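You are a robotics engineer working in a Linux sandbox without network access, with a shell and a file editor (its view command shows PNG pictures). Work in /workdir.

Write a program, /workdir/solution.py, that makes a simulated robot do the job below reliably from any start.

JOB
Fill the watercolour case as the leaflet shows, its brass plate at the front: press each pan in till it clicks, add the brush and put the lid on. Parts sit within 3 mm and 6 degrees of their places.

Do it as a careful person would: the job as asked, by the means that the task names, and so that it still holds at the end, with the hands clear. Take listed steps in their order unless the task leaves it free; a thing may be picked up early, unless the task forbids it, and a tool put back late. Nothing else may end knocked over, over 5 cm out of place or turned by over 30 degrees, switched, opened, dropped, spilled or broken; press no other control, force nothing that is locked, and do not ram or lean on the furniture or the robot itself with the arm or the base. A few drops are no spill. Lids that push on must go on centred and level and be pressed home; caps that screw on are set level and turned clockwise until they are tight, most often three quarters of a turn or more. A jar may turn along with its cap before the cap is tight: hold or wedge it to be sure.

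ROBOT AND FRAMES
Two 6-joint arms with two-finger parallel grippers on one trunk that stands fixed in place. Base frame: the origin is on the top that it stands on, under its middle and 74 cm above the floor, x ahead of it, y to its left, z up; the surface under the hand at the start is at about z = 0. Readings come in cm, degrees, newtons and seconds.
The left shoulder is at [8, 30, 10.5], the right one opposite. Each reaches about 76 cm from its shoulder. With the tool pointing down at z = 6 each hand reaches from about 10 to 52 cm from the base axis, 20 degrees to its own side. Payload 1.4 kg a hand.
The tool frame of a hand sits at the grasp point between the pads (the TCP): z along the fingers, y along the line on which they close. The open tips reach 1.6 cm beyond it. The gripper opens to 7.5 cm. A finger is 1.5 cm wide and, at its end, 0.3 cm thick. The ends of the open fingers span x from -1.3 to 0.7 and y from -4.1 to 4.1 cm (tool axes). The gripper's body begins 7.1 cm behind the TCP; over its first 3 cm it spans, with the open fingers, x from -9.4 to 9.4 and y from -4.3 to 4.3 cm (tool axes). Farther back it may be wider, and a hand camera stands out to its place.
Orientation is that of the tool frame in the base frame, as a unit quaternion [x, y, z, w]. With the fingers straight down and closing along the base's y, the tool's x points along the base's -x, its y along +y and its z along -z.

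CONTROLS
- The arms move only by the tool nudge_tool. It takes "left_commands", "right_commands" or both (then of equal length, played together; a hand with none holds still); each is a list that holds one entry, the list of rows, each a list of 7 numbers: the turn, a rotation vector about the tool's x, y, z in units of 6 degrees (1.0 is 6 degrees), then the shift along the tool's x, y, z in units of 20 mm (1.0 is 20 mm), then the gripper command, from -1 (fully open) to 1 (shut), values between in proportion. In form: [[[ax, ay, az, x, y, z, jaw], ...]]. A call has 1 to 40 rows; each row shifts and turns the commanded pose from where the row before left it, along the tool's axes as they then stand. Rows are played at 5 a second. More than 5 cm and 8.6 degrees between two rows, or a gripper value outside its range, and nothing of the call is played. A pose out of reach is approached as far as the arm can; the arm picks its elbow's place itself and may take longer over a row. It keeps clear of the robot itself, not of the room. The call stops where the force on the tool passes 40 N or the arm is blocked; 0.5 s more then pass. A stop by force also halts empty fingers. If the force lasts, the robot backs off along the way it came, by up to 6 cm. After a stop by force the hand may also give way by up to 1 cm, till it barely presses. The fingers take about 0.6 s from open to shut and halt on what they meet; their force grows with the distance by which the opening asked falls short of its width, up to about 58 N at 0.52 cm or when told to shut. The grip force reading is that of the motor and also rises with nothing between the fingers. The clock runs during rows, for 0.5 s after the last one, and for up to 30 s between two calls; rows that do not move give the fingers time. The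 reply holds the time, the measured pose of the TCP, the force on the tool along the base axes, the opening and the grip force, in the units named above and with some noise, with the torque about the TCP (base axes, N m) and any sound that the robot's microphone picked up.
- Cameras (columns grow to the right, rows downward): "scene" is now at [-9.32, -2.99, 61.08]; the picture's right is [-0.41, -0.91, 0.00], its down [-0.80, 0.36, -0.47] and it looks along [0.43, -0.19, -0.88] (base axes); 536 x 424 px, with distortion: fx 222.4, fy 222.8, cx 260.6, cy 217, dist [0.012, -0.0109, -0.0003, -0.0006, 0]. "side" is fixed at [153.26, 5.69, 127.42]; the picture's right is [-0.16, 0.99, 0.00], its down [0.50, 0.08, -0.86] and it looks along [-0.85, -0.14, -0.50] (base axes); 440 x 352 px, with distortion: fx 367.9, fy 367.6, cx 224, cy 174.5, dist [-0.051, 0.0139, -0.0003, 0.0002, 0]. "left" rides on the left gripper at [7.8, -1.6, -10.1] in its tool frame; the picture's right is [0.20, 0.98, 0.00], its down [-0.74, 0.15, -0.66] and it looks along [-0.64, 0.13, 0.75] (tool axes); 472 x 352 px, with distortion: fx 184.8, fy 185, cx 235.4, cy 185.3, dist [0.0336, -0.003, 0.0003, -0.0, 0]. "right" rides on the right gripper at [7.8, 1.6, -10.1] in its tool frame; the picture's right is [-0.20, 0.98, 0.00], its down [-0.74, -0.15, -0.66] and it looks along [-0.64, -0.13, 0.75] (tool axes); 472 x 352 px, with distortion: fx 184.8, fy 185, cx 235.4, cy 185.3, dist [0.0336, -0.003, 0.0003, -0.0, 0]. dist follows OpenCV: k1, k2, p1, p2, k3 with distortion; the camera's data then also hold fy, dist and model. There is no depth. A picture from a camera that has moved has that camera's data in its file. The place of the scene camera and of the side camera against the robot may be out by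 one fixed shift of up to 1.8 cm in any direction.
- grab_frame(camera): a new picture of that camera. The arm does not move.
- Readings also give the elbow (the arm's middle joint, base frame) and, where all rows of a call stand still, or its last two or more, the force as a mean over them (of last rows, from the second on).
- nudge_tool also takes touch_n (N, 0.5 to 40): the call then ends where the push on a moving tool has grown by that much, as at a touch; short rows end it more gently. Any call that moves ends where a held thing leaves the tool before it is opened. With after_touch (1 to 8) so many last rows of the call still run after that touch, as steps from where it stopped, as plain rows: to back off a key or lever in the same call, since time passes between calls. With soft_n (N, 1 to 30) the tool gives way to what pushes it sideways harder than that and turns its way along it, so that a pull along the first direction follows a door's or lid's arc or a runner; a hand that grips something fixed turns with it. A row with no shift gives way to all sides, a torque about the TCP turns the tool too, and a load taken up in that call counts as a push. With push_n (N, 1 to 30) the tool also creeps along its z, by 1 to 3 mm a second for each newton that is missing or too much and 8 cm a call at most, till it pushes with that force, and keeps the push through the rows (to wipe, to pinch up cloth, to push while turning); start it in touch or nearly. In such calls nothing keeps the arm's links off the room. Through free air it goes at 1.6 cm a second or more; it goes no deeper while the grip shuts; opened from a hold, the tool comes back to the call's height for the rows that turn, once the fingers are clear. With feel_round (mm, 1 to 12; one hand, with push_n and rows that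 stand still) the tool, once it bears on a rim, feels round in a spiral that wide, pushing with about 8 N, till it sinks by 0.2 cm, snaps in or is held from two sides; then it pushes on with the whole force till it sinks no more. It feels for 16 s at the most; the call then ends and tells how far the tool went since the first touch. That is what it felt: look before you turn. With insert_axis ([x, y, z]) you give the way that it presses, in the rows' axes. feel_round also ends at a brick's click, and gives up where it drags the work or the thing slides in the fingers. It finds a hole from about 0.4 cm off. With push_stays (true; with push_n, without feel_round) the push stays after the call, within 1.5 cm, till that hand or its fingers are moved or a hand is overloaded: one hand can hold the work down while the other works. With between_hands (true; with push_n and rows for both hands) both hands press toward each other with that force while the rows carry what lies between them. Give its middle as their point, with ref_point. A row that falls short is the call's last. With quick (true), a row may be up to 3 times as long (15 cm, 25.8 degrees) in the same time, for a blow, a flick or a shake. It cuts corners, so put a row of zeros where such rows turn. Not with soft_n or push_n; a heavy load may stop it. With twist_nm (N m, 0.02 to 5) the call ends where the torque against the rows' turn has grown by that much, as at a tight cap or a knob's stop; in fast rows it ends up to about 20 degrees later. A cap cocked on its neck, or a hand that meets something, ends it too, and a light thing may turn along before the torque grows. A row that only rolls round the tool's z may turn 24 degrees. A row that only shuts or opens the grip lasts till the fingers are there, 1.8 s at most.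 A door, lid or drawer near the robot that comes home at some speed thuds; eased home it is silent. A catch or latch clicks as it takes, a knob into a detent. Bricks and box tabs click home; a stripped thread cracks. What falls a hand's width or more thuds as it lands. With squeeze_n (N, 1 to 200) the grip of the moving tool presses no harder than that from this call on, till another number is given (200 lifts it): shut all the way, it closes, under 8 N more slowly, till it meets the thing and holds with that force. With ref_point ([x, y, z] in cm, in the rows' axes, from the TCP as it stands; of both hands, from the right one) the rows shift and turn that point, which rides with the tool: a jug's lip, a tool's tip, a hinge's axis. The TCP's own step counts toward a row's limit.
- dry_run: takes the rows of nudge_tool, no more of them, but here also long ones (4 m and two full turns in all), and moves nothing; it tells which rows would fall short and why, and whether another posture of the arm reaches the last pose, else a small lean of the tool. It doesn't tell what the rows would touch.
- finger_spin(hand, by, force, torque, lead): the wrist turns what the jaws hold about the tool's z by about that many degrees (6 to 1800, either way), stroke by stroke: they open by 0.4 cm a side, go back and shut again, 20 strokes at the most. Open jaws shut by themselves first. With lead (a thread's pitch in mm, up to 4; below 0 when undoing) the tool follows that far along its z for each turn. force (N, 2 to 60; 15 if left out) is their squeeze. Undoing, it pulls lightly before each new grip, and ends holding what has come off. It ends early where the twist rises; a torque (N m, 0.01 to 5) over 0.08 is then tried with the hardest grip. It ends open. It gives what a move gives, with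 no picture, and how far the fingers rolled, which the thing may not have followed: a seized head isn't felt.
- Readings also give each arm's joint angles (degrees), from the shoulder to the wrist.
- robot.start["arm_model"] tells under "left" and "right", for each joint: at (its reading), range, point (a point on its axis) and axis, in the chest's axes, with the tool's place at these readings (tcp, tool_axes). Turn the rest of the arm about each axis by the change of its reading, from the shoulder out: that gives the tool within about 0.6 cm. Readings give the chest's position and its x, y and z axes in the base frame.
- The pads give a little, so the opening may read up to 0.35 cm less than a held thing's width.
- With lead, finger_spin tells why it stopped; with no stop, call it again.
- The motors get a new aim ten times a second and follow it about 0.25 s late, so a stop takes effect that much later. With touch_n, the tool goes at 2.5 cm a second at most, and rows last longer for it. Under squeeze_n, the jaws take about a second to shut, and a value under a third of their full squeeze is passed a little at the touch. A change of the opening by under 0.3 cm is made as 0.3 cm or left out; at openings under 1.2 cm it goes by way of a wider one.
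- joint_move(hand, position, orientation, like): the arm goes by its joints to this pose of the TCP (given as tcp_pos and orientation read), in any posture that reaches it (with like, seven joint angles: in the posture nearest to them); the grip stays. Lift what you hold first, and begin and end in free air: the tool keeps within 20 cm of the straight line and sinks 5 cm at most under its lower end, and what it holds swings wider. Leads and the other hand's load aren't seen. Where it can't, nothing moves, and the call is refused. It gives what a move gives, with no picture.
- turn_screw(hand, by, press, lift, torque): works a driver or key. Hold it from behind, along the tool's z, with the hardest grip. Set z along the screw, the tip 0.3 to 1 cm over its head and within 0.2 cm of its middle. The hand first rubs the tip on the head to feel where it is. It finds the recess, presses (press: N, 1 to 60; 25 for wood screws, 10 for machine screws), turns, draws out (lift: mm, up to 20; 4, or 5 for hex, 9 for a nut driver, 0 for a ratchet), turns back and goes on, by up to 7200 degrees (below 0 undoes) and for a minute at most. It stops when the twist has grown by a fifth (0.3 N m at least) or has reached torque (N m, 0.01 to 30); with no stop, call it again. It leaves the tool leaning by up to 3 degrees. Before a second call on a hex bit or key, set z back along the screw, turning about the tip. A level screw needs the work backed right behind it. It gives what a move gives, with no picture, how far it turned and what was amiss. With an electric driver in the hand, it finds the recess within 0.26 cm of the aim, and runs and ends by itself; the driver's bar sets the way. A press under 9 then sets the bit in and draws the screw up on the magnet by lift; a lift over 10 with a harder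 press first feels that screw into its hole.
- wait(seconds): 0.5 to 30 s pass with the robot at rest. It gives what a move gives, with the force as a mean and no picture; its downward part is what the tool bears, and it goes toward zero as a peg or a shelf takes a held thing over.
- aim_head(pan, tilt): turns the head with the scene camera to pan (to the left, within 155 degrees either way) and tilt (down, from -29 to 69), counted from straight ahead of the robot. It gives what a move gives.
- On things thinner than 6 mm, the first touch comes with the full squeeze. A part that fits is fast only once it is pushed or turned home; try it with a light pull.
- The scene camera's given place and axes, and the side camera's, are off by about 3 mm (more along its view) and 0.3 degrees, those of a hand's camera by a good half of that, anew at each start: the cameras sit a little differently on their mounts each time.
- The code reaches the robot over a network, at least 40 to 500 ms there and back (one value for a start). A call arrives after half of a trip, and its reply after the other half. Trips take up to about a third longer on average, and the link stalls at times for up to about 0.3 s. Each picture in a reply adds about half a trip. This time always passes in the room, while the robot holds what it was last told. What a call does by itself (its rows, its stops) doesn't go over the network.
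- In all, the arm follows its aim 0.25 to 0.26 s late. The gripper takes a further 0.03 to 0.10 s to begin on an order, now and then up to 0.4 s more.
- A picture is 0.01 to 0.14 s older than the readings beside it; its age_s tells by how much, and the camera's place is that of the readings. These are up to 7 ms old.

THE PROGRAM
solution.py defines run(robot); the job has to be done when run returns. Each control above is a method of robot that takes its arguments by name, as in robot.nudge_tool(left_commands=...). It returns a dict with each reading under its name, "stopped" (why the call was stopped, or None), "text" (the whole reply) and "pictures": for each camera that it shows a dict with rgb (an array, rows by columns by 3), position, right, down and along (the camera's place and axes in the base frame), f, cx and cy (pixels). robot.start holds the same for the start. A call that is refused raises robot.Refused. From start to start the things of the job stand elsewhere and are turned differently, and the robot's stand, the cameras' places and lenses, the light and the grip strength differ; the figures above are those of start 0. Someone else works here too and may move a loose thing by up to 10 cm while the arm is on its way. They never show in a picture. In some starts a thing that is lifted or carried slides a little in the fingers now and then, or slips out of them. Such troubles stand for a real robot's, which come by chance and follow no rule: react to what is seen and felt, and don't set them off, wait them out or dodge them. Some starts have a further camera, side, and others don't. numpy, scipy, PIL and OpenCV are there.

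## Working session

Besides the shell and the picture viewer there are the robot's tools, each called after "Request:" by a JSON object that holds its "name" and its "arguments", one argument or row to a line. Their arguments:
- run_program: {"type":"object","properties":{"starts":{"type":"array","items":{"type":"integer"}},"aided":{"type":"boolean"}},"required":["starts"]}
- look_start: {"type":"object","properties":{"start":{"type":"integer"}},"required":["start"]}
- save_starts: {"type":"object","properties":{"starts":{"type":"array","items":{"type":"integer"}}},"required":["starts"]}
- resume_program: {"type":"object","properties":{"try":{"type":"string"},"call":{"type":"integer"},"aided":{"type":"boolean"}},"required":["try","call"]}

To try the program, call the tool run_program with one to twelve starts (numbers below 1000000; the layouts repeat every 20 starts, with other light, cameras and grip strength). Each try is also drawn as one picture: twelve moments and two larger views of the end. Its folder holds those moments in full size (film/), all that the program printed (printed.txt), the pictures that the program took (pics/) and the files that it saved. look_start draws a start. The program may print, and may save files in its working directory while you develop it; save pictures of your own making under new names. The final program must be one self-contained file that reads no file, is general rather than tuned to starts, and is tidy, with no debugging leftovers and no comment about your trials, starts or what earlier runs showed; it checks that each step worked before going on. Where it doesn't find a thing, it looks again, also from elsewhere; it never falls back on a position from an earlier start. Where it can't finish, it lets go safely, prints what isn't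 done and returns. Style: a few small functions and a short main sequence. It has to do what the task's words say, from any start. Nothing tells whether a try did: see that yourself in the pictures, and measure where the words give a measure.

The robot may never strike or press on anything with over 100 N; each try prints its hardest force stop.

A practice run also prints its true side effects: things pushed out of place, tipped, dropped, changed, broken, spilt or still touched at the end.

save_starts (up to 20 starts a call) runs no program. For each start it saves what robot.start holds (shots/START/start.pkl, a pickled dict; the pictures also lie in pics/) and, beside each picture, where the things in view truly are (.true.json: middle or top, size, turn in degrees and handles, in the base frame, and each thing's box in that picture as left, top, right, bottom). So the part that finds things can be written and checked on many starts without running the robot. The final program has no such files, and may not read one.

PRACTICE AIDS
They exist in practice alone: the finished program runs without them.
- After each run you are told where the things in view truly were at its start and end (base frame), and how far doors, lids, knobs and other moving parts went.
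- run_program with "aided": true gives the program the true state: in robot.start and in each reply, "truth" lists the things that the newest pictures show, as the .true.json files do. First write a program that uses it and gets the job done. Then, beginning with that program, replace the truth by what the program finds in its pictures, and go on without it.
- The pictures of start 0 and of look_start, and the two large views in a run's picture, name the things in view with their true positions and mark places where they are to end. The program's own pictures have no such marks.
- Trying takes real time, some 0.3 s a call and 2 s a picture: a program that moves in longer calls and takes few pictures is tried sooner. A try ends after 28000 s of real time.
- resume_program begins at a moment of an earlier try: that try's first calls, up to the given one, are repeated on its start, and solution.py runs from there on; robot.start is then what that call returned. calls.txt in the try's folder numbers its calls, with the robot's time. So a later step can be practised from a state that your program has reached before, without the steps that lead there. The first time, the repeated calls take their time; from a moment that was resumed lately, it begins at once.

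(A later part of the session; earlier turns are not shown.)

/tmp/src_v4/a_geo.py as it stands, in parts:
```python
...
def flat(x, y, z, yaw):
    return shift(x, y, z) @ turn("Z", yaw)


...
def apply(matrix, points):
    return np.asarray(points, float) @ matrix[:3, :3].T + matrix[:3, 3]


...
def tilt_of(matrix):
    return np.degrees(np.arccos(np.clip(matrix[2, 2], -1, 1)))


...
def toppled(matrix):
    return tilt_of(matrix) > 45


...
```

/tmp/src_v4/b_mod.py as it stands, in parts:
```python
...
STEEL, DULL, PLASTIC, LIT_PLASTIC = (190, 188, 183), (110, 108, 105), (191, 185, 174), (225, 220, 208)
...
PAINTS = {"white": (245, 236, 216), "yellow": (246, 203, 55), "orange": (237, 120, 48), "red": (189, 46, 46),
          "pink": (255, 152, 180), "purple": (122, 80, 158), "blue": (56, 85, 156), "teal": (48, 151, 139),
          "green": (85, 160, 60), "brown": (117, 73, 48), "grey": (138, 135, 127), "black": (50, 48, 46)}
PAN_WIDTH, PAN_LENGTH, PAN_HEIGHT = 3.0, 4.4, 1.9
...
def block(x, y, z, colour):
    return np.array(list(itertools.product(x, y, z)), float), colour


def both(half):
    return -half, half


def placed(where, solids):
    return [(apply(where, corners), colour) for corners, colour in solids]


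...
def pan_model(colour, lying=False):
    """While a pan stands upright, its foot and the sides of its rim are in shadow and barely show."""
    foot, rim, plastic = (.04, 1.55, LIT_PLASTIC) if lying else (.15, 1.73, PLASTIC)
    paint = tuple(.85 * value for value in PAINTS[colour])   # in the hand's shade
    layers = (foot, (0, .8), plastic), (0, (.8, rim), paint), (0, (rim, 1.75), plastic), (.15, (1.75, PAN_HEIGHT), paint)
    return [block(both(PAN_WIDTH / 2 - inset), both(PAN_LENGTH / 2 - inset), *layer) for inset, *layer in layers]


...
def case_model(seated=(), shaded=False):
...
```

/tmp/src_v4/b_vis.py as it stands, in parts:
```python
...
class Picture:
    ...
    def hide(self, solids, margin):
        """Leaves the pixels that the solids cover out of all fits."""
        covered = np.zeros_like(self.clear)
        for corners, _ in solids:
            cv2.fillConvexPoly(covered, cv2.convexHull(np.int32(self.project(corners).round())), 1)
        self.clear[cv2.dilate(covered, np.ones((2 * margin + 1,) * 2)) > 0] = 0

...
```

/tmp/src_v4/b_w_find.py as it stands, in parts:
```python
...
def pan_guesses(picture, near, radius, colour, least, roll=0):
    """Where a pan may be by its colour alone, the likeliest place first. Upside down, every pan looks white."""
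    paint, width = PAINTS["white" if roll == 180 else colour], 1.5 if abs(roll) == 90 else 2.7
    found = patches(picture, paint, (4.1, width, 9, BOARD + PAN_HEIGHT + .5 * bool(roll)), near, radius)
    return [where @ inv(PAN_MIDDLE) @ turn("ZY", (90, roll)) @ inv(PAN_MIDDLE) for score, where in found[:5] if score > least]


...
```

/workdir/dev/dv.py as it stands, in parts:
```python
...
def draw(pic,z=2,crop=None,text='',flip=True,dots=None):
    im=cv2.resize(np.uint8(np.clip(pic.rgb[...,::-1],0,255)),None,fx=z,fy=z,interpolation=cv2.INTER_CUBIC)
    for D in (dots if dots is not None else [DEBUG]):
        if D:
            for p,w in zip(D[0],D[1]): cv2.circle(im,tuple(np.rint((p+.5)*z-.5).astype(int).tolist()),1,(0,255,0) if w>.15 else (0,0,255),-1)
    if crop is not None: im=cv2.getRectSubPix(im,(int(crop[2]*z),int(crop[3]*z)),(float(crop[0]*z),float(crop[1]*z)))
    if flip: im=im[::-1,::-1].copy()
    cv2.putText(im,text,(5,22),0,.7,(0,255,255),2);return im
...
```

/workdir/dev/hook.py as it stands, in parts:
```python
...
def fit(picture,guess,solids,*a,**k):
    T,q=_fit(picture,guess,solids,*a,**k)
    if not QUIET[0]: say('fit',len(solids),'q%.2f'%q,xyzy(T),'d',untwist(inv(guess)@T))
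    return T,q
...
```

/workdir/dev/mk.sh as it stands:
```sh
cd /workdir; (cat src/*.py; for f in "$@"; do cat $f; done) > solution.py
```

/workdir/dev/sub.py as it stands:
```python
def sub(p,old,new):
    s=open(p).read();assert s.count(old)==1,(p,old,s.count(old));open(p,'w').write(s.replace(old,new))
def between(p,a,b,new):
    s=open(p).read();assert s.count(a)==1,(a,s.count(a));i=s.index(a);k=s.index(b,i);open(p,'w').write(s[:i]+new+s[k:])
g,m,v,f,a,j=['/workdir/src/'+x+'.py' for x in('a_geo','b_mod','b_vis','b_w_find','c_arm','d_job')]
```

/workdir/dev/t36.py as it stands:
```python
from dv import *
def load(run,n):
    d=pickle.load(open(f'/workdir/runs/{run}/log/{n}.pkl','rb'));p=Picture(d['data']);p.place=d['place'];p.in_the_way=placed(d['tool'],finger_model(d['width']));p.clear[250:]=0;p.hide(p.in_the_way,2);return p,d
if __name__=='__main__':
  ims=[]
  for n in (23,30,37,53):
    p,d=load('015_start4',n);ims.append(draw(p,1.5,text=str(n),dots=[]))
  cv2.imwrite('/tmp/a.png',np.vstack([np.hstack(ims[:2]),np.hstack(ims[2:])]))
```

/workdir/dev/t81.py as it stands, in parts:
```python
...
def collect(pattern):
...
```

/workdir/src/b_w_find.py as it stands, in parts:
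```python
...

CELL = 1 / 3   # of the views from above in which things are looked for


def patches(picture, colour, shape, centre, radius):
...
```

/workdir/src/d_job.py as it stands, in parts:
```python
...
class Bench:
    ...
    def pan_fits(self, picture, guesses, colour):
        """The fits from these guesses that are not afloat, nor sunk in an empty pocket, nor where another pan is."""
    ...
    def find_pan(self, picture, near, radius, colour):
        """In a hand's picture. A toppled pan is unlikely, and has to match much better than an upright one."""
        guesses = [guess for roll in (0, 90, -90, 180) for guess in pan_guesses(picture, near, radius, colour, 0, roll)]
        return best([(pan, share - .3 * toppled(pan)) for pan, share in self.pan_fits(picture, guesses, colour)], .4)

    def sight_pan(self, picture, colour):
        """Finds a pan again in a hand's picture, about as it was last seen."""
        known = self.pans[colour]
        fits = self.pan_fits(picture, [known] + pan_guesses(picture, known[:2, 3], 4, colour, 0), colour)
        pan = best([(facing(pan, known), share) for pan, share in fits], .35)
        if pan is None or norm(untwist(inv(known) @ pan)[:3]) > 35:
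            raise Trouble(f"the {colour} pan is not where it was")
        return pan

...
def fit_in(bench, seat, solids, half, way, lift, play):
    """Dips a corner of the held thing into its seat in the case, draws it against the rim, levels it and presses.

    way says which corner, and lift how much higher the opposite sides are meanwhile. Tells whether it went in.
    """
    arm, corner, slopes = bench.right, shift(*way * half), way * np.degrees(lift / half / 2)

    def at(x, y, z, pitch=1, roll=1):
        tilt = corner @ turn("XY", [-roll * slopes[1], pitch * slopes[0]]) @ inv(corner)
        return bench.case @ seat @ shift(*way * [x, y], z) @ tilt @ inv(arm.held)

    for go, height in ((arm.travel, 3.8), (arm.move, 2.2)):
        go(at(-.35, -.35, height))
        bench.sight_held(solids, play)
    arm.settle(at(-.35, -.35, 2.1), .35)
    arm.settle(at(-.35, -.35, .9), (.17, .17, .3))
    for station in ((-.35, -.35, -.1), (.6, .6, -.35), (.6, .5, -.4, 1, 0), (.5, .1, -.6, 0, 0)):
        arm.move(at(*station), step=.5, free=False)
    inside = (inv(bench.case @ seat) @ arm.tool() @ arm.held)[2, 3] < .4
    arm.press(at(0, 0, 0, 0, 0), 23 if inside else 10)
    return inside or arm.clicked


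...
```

View /tmp/a.png

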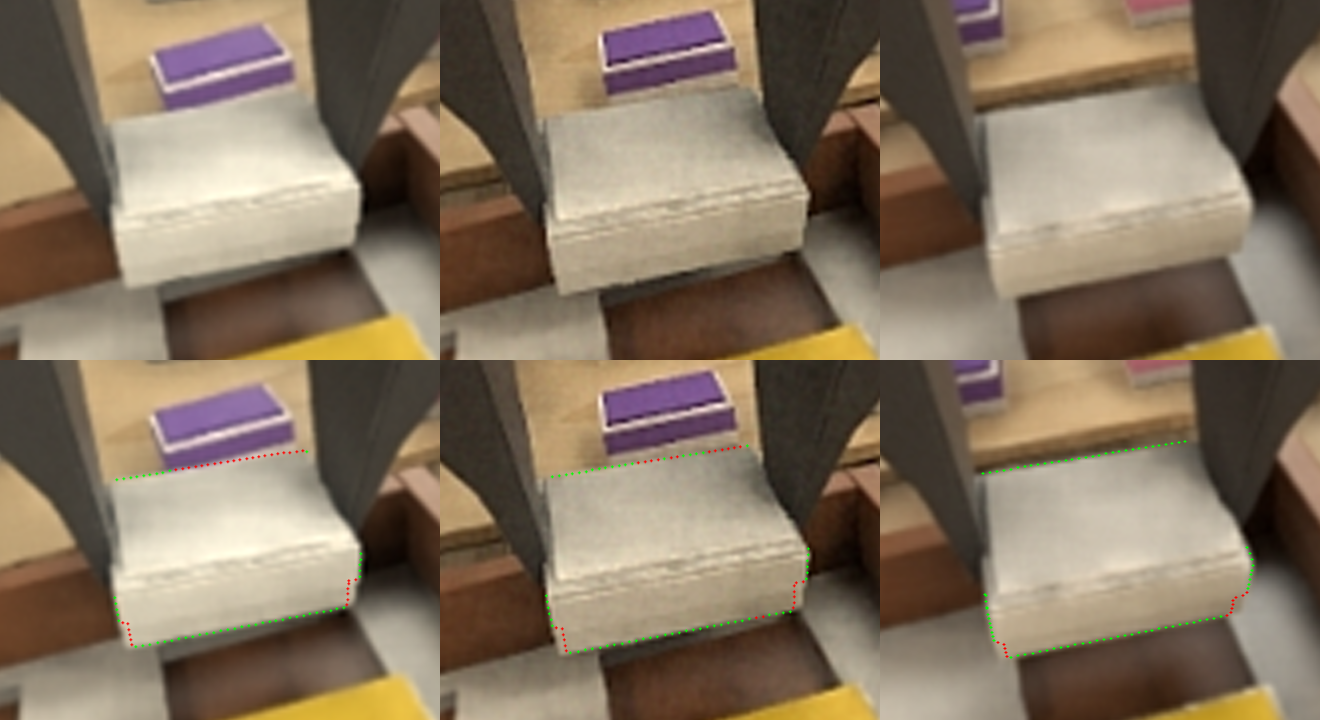

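```bash
cd /workdir/dev && cat > t83.py <<'EOF'
from t81 import *
def pm(colour,foot,rim,plastic):
    paint = tuple(.85 * value for value in PAINTS[colour])
    layers = (foot, (0, .8), plastic), (0, (.8, rim), paint), (0, (rim, 1.75), plastic), (.15, (1.75, PAN_HEIGHT), paint)
    return [block(both(PAN_WIDTH / 2 - inset), both(PAN_LENGTH / 2 - inset), *layer) for inset, *layer in layers]
items=collect('024*')+[i for i in collect('019*') if i[2]=='white']
cases=[]
for run,ns,col,seq in items:
    p,d,tr,k=seq[1];clear=p.clear.copy()
    p.hide(placed(d['tool']@d['held'],pan_model(col)),2);cases.append(fit(p,d['case'],case_model(d['seated']),(2,2,2,1,1,1),1.8)[0]);p.clear=clear
for args in ((.15,1.73,PLASTIC),(.04,1.73,PLASTIC),(.04,1.55,LIT_PLASTIC),(.04,1.55,PLASTIC),(0,1.73,PLASTIC)):
    E=collections.defaultdict(list)
    for (run,ns,col,seq),C in zip(items,cases):
        p,d,tr,k=seq[1];S=placed(d['case'],case_model(d['seated'],True));T=d['tool']@seq[0][1]['held']
        for _ in range(2): T,q=fit(p,T,pm(col,*args),(.3,8,.3,.6,.05,.4),.7,S)
        R=inv(C)@T
        E[col=='white'].append([*(apply(R,[0,0,.95])-tr),q,(tilt_of(R)-k['tilt'])*np.sign(R[0,2])])
    print(args[:2],args[2][0])
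    for c in E: A=np.array(E[c]);print('  white' if c else '  other',len(A),'mean',A.mean(0),'std',A.std(0),'max',abs(A).max(0)[:3],'minq %.2f'%A[:,3].min())
EOF
python t83.py
```

```text
(0.15, 1.73) 191
  other 89 mean [-0.01 -0.1  -0.02  0.93  1.57] std [0.08 0.06 0.07 0.02 0.6 ] max [0.27 0.22 0.26] minq 0.81
  white 25 mean [ 0.1  -0.11  0.09  0.75 -1.38] std [0.07 0.06 0.06 0.11 1.66] max [0.22 0.22 0.21] minq 0.51
(0.04, 1.73) 191
  other 89 mean [-0.1  -0.12 -0.12  0.84  2.18] std [0.12 0.06 0.13 0.06 0.8 ] max [0.58 0.26 0.55] minq 0.70
  white 25 mean [ 0.13 -0.11  0.21  0.8   0.69] std [0.11 0.06 0.08 0.09 4.25] max [0.29 0.22 0.32] minq 0.63
(0.04, 1.55) 225
  other 89 mean [-0.05 -0.12 -0.07  0.82  0.31] std [0.14 0.06 0.15 0.06 1.03] max [0.52 0.25 0.47] minq 0.72
  white 25 mean [ 0.12 -0.11  0.19  0.81  0.82] std [0.12 0.06 0.09 0.08 4.32] max [0.29 0.22 0.33] minq 0.67
(0.04, 1.55) 191
  other 89 mean [-0.   -0.12 -0.02  0.81 -0.08] std [0.13 0.06 0.14 0.04 1.01] max [0.51 0.25 0.46] minq 0.71
  white 25 mean [ 0.11 -0.11  0.18  0.8   0.42] std [0.14 0.06 0.1  0.09 4.36] max [0.29 0.22 0.34] minq 0.64
(0, 1.73) 191
  other 89 mean [-0.02 -0.1  -0.05  0.82  1.67] std [0.07 0.06 0.07 0.02 0.6 ] max [0.32 0.2  0.31] minq 0.73
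  white 25 mean [ 0.05 -0.1   0.16  0.8   0.11] std [0.1  0.06 0.08 0.09 4.17] max [0.31 0.21 0.28] minq 0.60
```

```bash
cd /workdir && cat > dev/t84.py <<'EOF'
import re,glob,collections,sys
import numpy as np
np.set_printoptions(precision=2,suppress=True,linewidth=200)
N=collections.Counter();D=[]
for pat in sys.argv[1:]:
  for tr in sorted(glob.glob(f'/workdir/runs/{pat}*/trace.txt')):
    s=open(tr).read()
    for m in re.finditer(r'> fit_in \d+ [^\n]*\n(.*?)truth fit_in (\w+) w([^\n]*)\n([^\n]*)',s,re.S):
        b=m.group(1)
        if 'fit_in' in b or 'INJECT' in b: continue
        ok='snap' in b;N['all']+=1;N['snap']+=ok
        if not ok:
            ins='True' in m.group(4);N['in_nosnap' if ins else 'out']+=1
            if not ins: print(tr[14:27],m.group(2),m.group(3)[m.group(3).find('rel'):])
print(N)
EOF
python dev/t84.py 018 019 024
```

```text
018_start0/tr white rel (array([-9.51,  3.81,  2.3 ]), 0.0, 3)
018_start0/tr white rel (array([-9.51,  3.81,  2.3 ]), 0.0, 3)
018_start10/t purple rel (array([9.55, 3.88, 2.3 ]), 0.0, 3)
018_start10/t purple rel (array([9.55, 3.88, 2.3 ]), 0.0, 3)
018_start10/t red rel (array([1.94, 3.84, 2.3 ]), 0.0, 3)
018_start10/t red rel (array([1.94, 3.84, 2.3 ]), 0.0, 3)
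018_start10/t black rel (array([ 9.48, -3.75,  2.3 ]), 0.0, 3)
018_start12/t orange rel (array([-2.03,  3.83,  2.6 ]), 0.0, 4)
018_start18/t white rel (array([-9.55,  3.79,  2.3 ]), 0.0, 2)
018_start18/t white rel (array([-9.55,  3.79,  2.3 ]), 0.0, 1)
018_start18/t red rel (array([1.76, 3.83, 2.3 ]), 0.0, 2)
019_start43/t white rel (array([-9.52,  3.86,  2.3 ]), 0.0, 2)
019_start43/t white rel (array([-9.48,  4.27,  2.6 ]), 0.0, 3)
019_start44/t black rel (array([ 9.52, -3.7 ,  2.3 ]), 0.0, 3)
019_start44/t black rel (array([ 9.52, -3.7 ,  2.3 ]), 0.0, 3)
019_start44/t brown rel (array([ 1.91, -3.7 ,  2.3 ]), 0.0, 3)
019_start44/t brown rel (array([ 1.91, -3.7 ,  2.3 ]), 0.0, 3)
019_start45/t purple rel (array([9.43, 3.87, 2.3 ]), 1.0, 4)
019_start45/t purple rel (array([9.43, 3.87, 2.3 ]), 0.0, 4)
019_start45/t pink rel (array([5.63, 3.9 , 2.3 ]), 0.0, 3)
019_start45/t pink rel (array([5.63, 3.9 , 2.3 ]), 0.0, 3)
019_start45/t red rel (array([1.83, 3.83, 2.3 ]), 1.0, 3)
019_start45/t red rel (array([1.83, 3.83, 2.3 ]), 0.0, 3)
019_start45/t blue rel (array([-9.84, -3.77,  2.7 ]), 0.0, 2)
019_start45/t teal rel (array([-6.03, -3.81,  2.8 ]), 0.0, 3)
019_start45/t teal rel (array([-5.73, -3.8 ,  2.3 ]), 0.0, 3)
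019_start45/t black rel (array([ 9.47, -3.74,  2.3 ]), 0.0, 3)
019_start45/t black rel (array([ 9.47, -3.74,  2.3 ]), 0.0, 4)
019_start45/t grey rel (array([ 5.67, -3.7 ,  2.3 ]), 1.0, 3)
019_start45/t grey rel (array([ 5.67, -3.7 ,  2.3 ]), 0.0, 4)
019_start46/t pink rel (array([5.7, 3.9, 2.3]), 0.0, 3)
019_start46/t red rel (array([1.9, 3.9, 2.3]), 0.0, 3)
019_start47/t purple rel (array([9.41, 3.92, 2.3 ]), -180.0, 3)
019_start47/t purple rel (array([9.41, 3.92, 2.3 ]), -180.0, 3)
019_start47/t red rel (array([1.85, 3.9 , 2.3 ]), 1.0, 3)
019_start47/t red rel (array([1.85, 3.9 , 2.3 ]), 0.0, 3)
019_start48/t purple rel (array([9.5, 3.9, 2.3]), 0.0, 4)
019_start48/t purple rel (array([9.5, 3.9, 2.3]), 0.0, 3)
019_start48/t pink rel (array([5.7, 3.9, 2.3]), 0.0, 3)
019_start49/t purple rel (array([9.54, 3.97, 2.3 ]), 0.0, 3)
019_start49/t purple rel (array([9.54, 3.97, 2.3 ]), 0.0, 3)
019_start49/t red rel (array([1.97, 3.91, 2.3 ]), 0.0, 3)
019_start49/t red rel (array([1.88, 3.9 , 2.3 ]), 0.0, 3)
019_start49/t teal rel (array([-5.95, -3.66,  2.7 ]), 0.0, 1)
019_start51/t white rel (array([-9.53,  3.87,  2.3 ]), 0.0, 3)
019_start51/t white rel (array([-9.53,  3.87,  2.3 ]), 0.0, 3)
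019_start58/t white rel (array([-8.95,  4.25,  2.7 ]), -1.0, 1)
019_start58/t white rel (array([-8.79,  3.92,  2.7 ]), -1.0, 1)
024_start100/ white rel (array([-9.84,  3.96,  2.5 ]), 0.0, 7)
024_start100/ white rel (array([-9.74,  3.96,  2.5 ]), -1.0, 6)
024_start59/t orange rel (array([-2.1 ,  3.87,  2.7 ]), 179.0, 2)
Counter({'all': 337, 'snap': 265, 'out': 51, 'in_nosnap': 21})
```

```bash
cd /workdir && python dev/t84.py 024; grep -c "> press_with_fingertips" runs/024*/trace.txt; python - <<'EOF'
import re,glob
import numpy as np
np.set_printoptions(precision=2,suppress=True,linewidth=200)
# how far the hand moves along the case's x during the draw, and the force then
R={1:[],-1:[]}
for tr in sorted(glob.glob('/workdir/runs/024*/trace.txt')):
    s=open(tr).read()
    for m in re.finditer(r'> fit_in \d+ \[(\S+) [^\n]*\n(.*?)truth fit_in (\w+) w',s,re.S):
        b=m.group(2)
        if 'fit_in' in b: continue
        yaw=np.radians(float(re.findall(r'fit \d\d+ q\S+ \[[^|]*\| (\S+)',b)[-1]));ex=np.array([np.cos(yaw),np.sin(yaw)]);w=-int(np.sign(float(m.group(1))))
        L=re.findall(r'p\[(.*?)\] F\[(.*?)\][^\n]*\n\s*# miss \[(.*?)\]',b)
        P=np.array([[float(x) for x in l[0].split(',')] for l in L]);F=np.array([[float(x) for x in l[1].split(',')] for l in L]);M=np.array([[float(x) for x in l[2].split()] for l in L])
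        k=next(i for i in range(len(M)) if M[i,2]>1.2)-4
        R[w].append([w*(P[k+1,:2]-P[k,:2])@ex,*(w*M[k:k+4,:2]@ex),*F[k:k+4,2]])
for w in R: A=np.array(R[w]);print(w,len(A),'moved, miss x4, Fz x4\n mean',A.mean(0),'\n std',A.std(0),'\n min',A.min(0))
EOF
```

```text
024_start100/ white rel (array([-9.84,  3.96,  2.5 ]), 0.0, 7)
024_start100/ white rel (array([-9.74,  3.96,  2.5 ]), -1.0, 6)
024_start59/t orange rel (array([-2.1 ,  3.87,  2.7 ]), 179.0, 2)
Counter({'all': 99, 'snap': 75, 'in_nosnap': 21, 'out': 3})
runs/024_start100/trace.txt:6
runs/024_start101/trace.txt:0
runs/024_start102/trace.txt:6
runs/024_start103/trace.txt:3
runs/024_start40/trace.txt:2
runs/024_start41/trace.txt:0
runs/024_start55/trace.txt:0
runs/024_start59/trace.txt:5
1 51 moved, miss x4, Fz x4
 mean [ 0.53 -0.02 -0.46 -0.51 -0.42  4.46  2.82  3.1   3.51] 
 std [0.12 0.07 0.09 0.07 0.08 1.04 1.99 1.18 1.51] 
 min [ 0.27 -0.23 -0.67 -0.67 -0.63  2.   -0.5   0.    0.3 ]
-1 48 moved, miss x4, Fz x4
 mean [ 0.46  0.02 -0.48 -0.48 -0.42  4.14  1.13  3.47  5.06] 
 std [0.09 0.05 0.08 0.07 0.08 1.45 1.29 1.18 1.15] 
 min [ 0.24 -0.1  -0.65 -0.58 -0.57  0.2  -1.6  -0.3   3.  ]
```

```bash
cd /workdir/dev && python - <<'EOF'
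from sub import *
sub(j,"((-.35, -.35, -.1), (.6, .6, -.35), (.6, .5, -.4, 1, 0), (.5, .1, -.6, 0, 0))","((-.35, -.35, -.1), (.85, .7, -.35), (.85, .55, -.4, 1, 0), (.65, .1, -.6, 0, 0))")
EOF
cd ..; awk '/> add_pan .* yellow/{c++} c>=1' runs/023_start42/trace.txt | grep "# >\|TROUBLE\|INJECT\|truth add_pan\|# look\|fit 4" | cut -c1-150 | sed -n 1,90p | grep -v "fit 4 q0.[0-2]"
```

```text
# > add_pan 13 yellow
  # > take_pan 14 yellow [0.17 -0.00 2.69 | -0.0 t174.0]
    # > approach_pan 14 yellow [0.17 -0.00 2.69 | -0.0 t174.0]
      # look 16 right [26.83 6.98 7.54 | -99.9 t173.8] off [ 0.63  1.92 -1.89  3.68  1.45  0.01]
      # fit 4 q0.95 [26.33 7.43 0.82 | -93.2 t1.6] d [-0.2   1.56  6.81 -0.15 -0.62 -0.08]
      # fit 4 q0.95 [26.32 7.43 0.82 | -93.2 t1.6] d [-0.27  1.55  6.84 -0.26  0.03 -0.08]
      # look 18 right [26.28 7.16 5.66 | -93.3 t174.2] off [ 0.64  1.81 -1.77  3.67  1.46 -0.05]
      # fit 4 q0.94 [26.20 7.45 0.87 | -93.0 t1.1] d [-0.04  1.07  0.12 -0.05 -0.11  0.02]
      # look 20 right [26.28 7.34 4.94 | -93.1 t173.8] off [ 0.64  1.81 -1.77  3.67  1.46 -0.05]
      # fit 4 q0.94 [26.20 7.45 0.90 | -92.7 t1.2] d [-0.19  1.2   0.29  0.   -0.    0.03]
  # > fit_in 22 [-5.70 3.80 1.20 | 0.0 t0.0]
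    # INJECT drop yellow w [38.34 -9.99 10.42 | -104.0 t111.5] ([38.0, -10.7, 3.0], -104.0, 152) rel (array([-4.9 ,  2.83,  3.  ]), -12.0, 152)
    # TROUBLE fit_in injected drop
  # TROUBLE add_pan injected drop
  # truth add_pan yellow w ([38.0, -10.7, 3.0], -104.0, 152) rel (array([-4.9 ,  2.83,  3.  ]), -12.0, 152)
# > let_go 28
# > add_pan 29 yellow
  # look 33 right [38.36 -9.92 11.70 | -148.0 t179.7] off [ 0.64  1.81 -1.77  3.67  1.46 -0.05]
  # fit 4 q0.71 [34.09 -16.03 2.53 | -1.4 t173.9] d [0.13 6.11 1.36 0.08 0.7  0.77]
  # fit 4 q0.76 [34.10 -16.08 2.50 | -1.4 t173.6] d [0.1  0.27 0.07 0.   0.05 0.03]
  # fit 4 q0.88 [37.47 -10.07 3.03 | 72.8 t154.0] d [  0.56 -26.01 -11.75   0.11  -0.31   0.27]
  # fit 4 q0.95 [37.45 -10.07 3.14 | 74.8 t151.4] d [ 2.22 -2.29 -1.63 -0.04 -0.02 -0.09]
  # > bring_pan_near 33 yellow
    # > drag_pan 33 yellow [-1.31 0.00 0.18 | 180.0 t55.0]
      # > approach_pan 33 yellow [-1.31 0.00 0.18 | 180.0 t55.0] 2
        # look 35 right [37.25 -11.40 7.17 | -112.1 t153.0] off [ 0.64  1.81 -1.77  3.67  1.46 -0.05]
        # fit 4 q0.83 [37.60 -10.14 3.88 | 76.9 t147.5] d [ 2.23 -3.49 -1.3  -0.38  0.08 -0.65]
        # fit 4 q0.85 [37.54 -10.19 3.95 | 77.9 t147.8] d [ 0.16  0.39 -0.97 -0.09 -0.05 -0.02]
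        # look 37 right [37.31 -11.41 6.92 | -111.6 t154.1] off [ 0.64  1.81 -1.77  3.67  1.46 -0.05]
        # fit 4 q0.78 [37.22 -10.28 4.05 | 78.0 t148.1] d [-0.03  0.27 -0.11 -0.18 -0.3   0.05]
        # look 39 right [36.95 -11.38 5.98 | -111.6 t154.1] off [ 0.64  1.81 -1.77  3.67  1.46 -0.05]
        # fit 4 q0.81 [37.45 -9.97 3.78 | 77.4 t148.1] d [0.1  0.07 0.43 0.44 0.17 0.02]
  # look 45 right [37.64 -10.00 11.74 | -147.8 t179.3] off [ 0.64  1.81 -1.77  3.67  1.46 -0.05]
  # fit 4 q0.30 [32.35 11.73 3.23 | -86.0 t179.5] d [-0.53 -0.   -3.97 -0.13  0.11  0.07]
  # fit 4 q0.35 [32.41 12.03 3.00 | -86.4 t179.1] d [ 0.06 -0.78  0.37 -0.3  -0.08  0.23]
  # fit 4 q0.45 [33.76 -22.52 3.01 | -1.9 t169.3] d [-1.08 10.6   1.95  0.3   0.12  0.29]
  # fit 4 q0.61 [33.81 -22.63 2.81 | -1.6 t168.4] d [-0.63  0.86 -0.28  0.01  0.11  0.21]
  # fit 4 q0.71 [34.03 -15.94 2.67 | -1.0 t175.5] d [ 0.57  4.45 10.95 -0.25  0.85  0.63]
  # fit 4 q0.81 [34.08 -16.02 2.42 | -1.2 t171.9] d [0.1  3.69 0.15 0.03 0.08 0.25]
  # fit 4 q0.37 [34.10 -8.09 3.66 | -1.7 t172.1] d [-0.42  7.87  1.67 -0.02  0.36 -0.36]
  # fit 4 q0.40 [34.05 -8.16 3.99 | -1.6 t171.4] d [-0.23  0.69 -0.05 -0.    0.07 -0.33]
  # fit 4 q0.87 [37.05 -9.28 3.25 | 73.4 t178.8] d [ 0.87 -0.77 -3.41  0.09 -0.1   0.05]
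  # fit 4 q0.88 [37.06 -9.29 3.25 | 73.5 t178.6] d [ 0.33  0.03 -0.09 -0.    0.01  0.  ]
  # > bring_pan_near 45 yellow
    # > take_pan 45 yellow [0.80 -0.00 -0.29 | 180.0 t30.0]
      # > approach_pan 45 yellow [0.80 -0.00 -0.29 | 180.0 t30.0]
        # look 48 left [37.15 -8.63 7.58 | -106.0 t149.5] off [0. 0. 0. 0. 0. 0.]
        # fit 4 q0.95 [37.69 -10.70 4.24 | 72.7 t178.7] d [ 0.12  1.56  0.26 -0.54  0.    0.02]
        # look 50 left [38.04 -10.05 7.02 | -106.4 t149.8] off [0. 0. 0. 0. 0. 0.]
        # fit 4 q0.91 [37.66 -10.69 4.27 | 72.6 t178.6] d [ 0.06  0.02  0.11  0.   -0.03 -0.03]
        # look 52 left [37.89 -9.98 6.07 | -106.8 t150.0] off [0. 0. 0. 0. 0. 0.]
        # fit 4 q0.87 [37.59 -10.66 4.07 | 72.3 t178.6] d [ 0.04 -0.06  0.26  0.   -0.07  0.2 ]
  # look 68 right [25.85 4.78 11.62 | -119.7 t177.7] off [ 0.64  1.81 -1.77  3.67  1.46 -0.05]
  # fit 4 q0.42 [25.89 7.45 -0.02 | 91.6 t3.9] d [ 1.17  3.69 -8.47  0.14 -0.14 -0.92]
  # fit 4 q0.74 [25.78 6.13 2.57 | -127.9 t92.7] d [-1.84  2.71  2.18 -0.22 -0.01  0.13]
  # fit 4 q0.73 [25.74 6.06 2.69 | -120.4 t93.7] d [-0.14  1.06  0.14 -0.12  0.05 -0.08]
  # fit 4 q0.91 [25.79 8.57 2.40 | -83.2 t90.8] d [ 0.52 -0.76 -0.09  0.05 -0.02 -0.67]
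  # fit 4 q0.92 [25.79 8.57 2.39 | -82.3 t90.8] d [ 0.02 -0.01 -0.01 -0.01 -0.   -0.  ]
  # > bring_pan_near 68 yellow
    # > take_pan 68 yellow [1.50 -0.00 1.65 | -0.0 t110.0]
      # > approach_pan 68 yellow [1.50 -0.00 1.65 | -0.0 t110.0]
        # look 71 left [25.82 6.82 7.74 | 90.8 t161.3] off [0. 0. 0. 0. 0. 0.]
        # TROUBLE approach_pan the yellow pan is not where it was
      # TROUBLE take_pan the yellow pan is not where it was
    # TROUBLE bring_pan_near the yellow pan is not where it was
  # TROUBLE add_pan the yellow pan is not where it was
  # truth add_pan yellow w ([27.0, 7.0, 2.4], 91.0, 90) rel (array([-22.21,  -8.78,   2.4 ]), -177.0, 90)
# > let_go 71
# > add_pan 71 yellow
```

```bash
cd /workdir; grep -n "look 71 left" -A8 runs/023_start42/trace.txt | cut -c1-150; grep "# look .* left" runs/023_start42/trace.txt | cut -c1-90 | tail -8; cd dev; cat > t85.py <<'EOF'
from t36 import *
p,d=load('023_start42',71);print(d['truth']['yellow watercolour pan'])
T=flat(25.79,8.57,2.39,-82.3)
cv2.imwrite('/tmp/a.png',draw(p,1.6,dots=[]))
EOF
python t85.py | cut -c1-200
```

```text
170:        # look 71 left [25.82 6.82 7.74 | 90.8 t161.3] off [0. 0. 0. 0. 0. 0.]
171-        # fit 4 q0.11 [26.87 8.78 2.39 | -104.2 t93.8] d [-1.8  -2.99  1.03  0.   -1.08 -0.2 ]
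172-        # fit 4 q0.11 [26.89 8.80 2.41 | -105.8 t94.9] d [-0.22 -1.15  0.41  0.01 -0.03 -0.02]
173-        # fit 4 q0.15 [26.93 5.83 1.46 | -120.8 t1.0] d [ 1.03  0.14 -0.84 -0.29 -0.    0.56]
174-        # TROUBLE approach_pan the yellow pan is not where it was
175-      # TROUBLE take_pan the yellow pan is not where it was
176-    # TROUBLE bring_pan_near the yellow pan is not where it was
177-    # truth bring_pan_near yellow w ([27.0, 7.0, 2.4], 91.0, 90) rel (array([-22.21,  -8.78,   2.4 ]), -177.0, 90)
178-  # TROUBLE add_pan the yellow pan is not where it was
        # look 52 left [37.89 -9.98 6.07 | -106.8 t150.0] off [0. 0. 0. 0. 0. 0.]
        # look 71 left [25.82 6.82 7.74 | 90.8 t161.3] off [0. 0. 0. 0. 0. 0.]
        # look 78 left [25.81 6.97 7.74 | 91.1 t161.1] off [0. 0. 0. 0. 0. 0.]
        # look 92 left [25.80 6.74 7.65 | 91.4 t159.8] off [0. 0. 0. 0. 0. 0.]
        # look 99 left [25.76 6.72 7.75 | 91.5 t159.6] off [0. 0. 0. 0. 0. 0.]
        # look 106 left [25.88 6.78 7.58 | 91.6 t159.7] off [0. 0. 0. 0. 0. 0.]
        # look 120 left [25.63 6.95 7.58 | 90.3 t161.0] off [0. 0. 0. 0. 0. 0.]
        # look 127 left [25.81 6.65 7.76 | 91.8 t159.7] off [0. 0. 0. 0. 0. 0.]
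{'name': 'yellow watercolour pan', 'centre': [27.0, 7.0, 2.4], 'size': [3.0, 4.4, 1.9], 'yaw': 91.0, 'tilt': 90, 'foot_top_z': [0.9, 3.9]}
```

View /tmp/a.png

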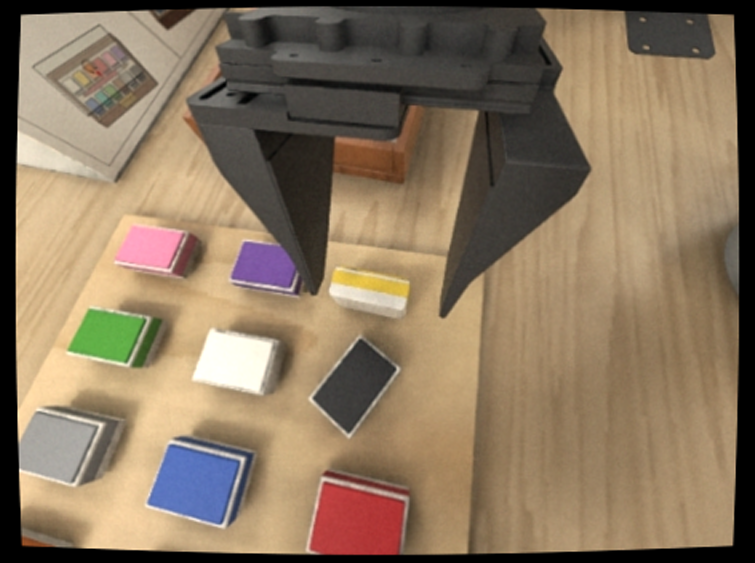

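```bash
cd /workdir/dev && python - <<'EOF'
from sub import *
sub(j,'''        fits = self.pan_fits(picture, [known] + pan_guesses(picture, known[:2, 3], 4, colour, 0), colour)
''','''        guesses = [guess for roll in (TOPPLED if toppled(known) else [0])
                   for guess in pan_guesses(picture, known[:2, 3], 4, colour, 0, roll)]
        fits = self.pan_fits(picture, [known] + guesses, colour)
''')
sub(j,"for roll in (0, 90, -90, 180) for guess","for roll in (0, *TOPPLED) for guess")
sub(f,'''CELL = 1 / 3   # of the views from above in which things are looked for
''','''CELL = 1 / 3   # of the views from above in which things are looked for
TOPPLED = 90, -90, 180   # how a pan that fell may be rolled about its length
''')
EOF
cd ..; sed -i 's/^SEED=.*/SEED=3;P_TOPPLE=.35;P_DROP={"pan":.2,"brush":.3,"lid":.3};P_RIM=.1;RIM=[None]/' dev/fault.py; sh dev/mk.sh dev/hook.py
```

```text
(no output)
```

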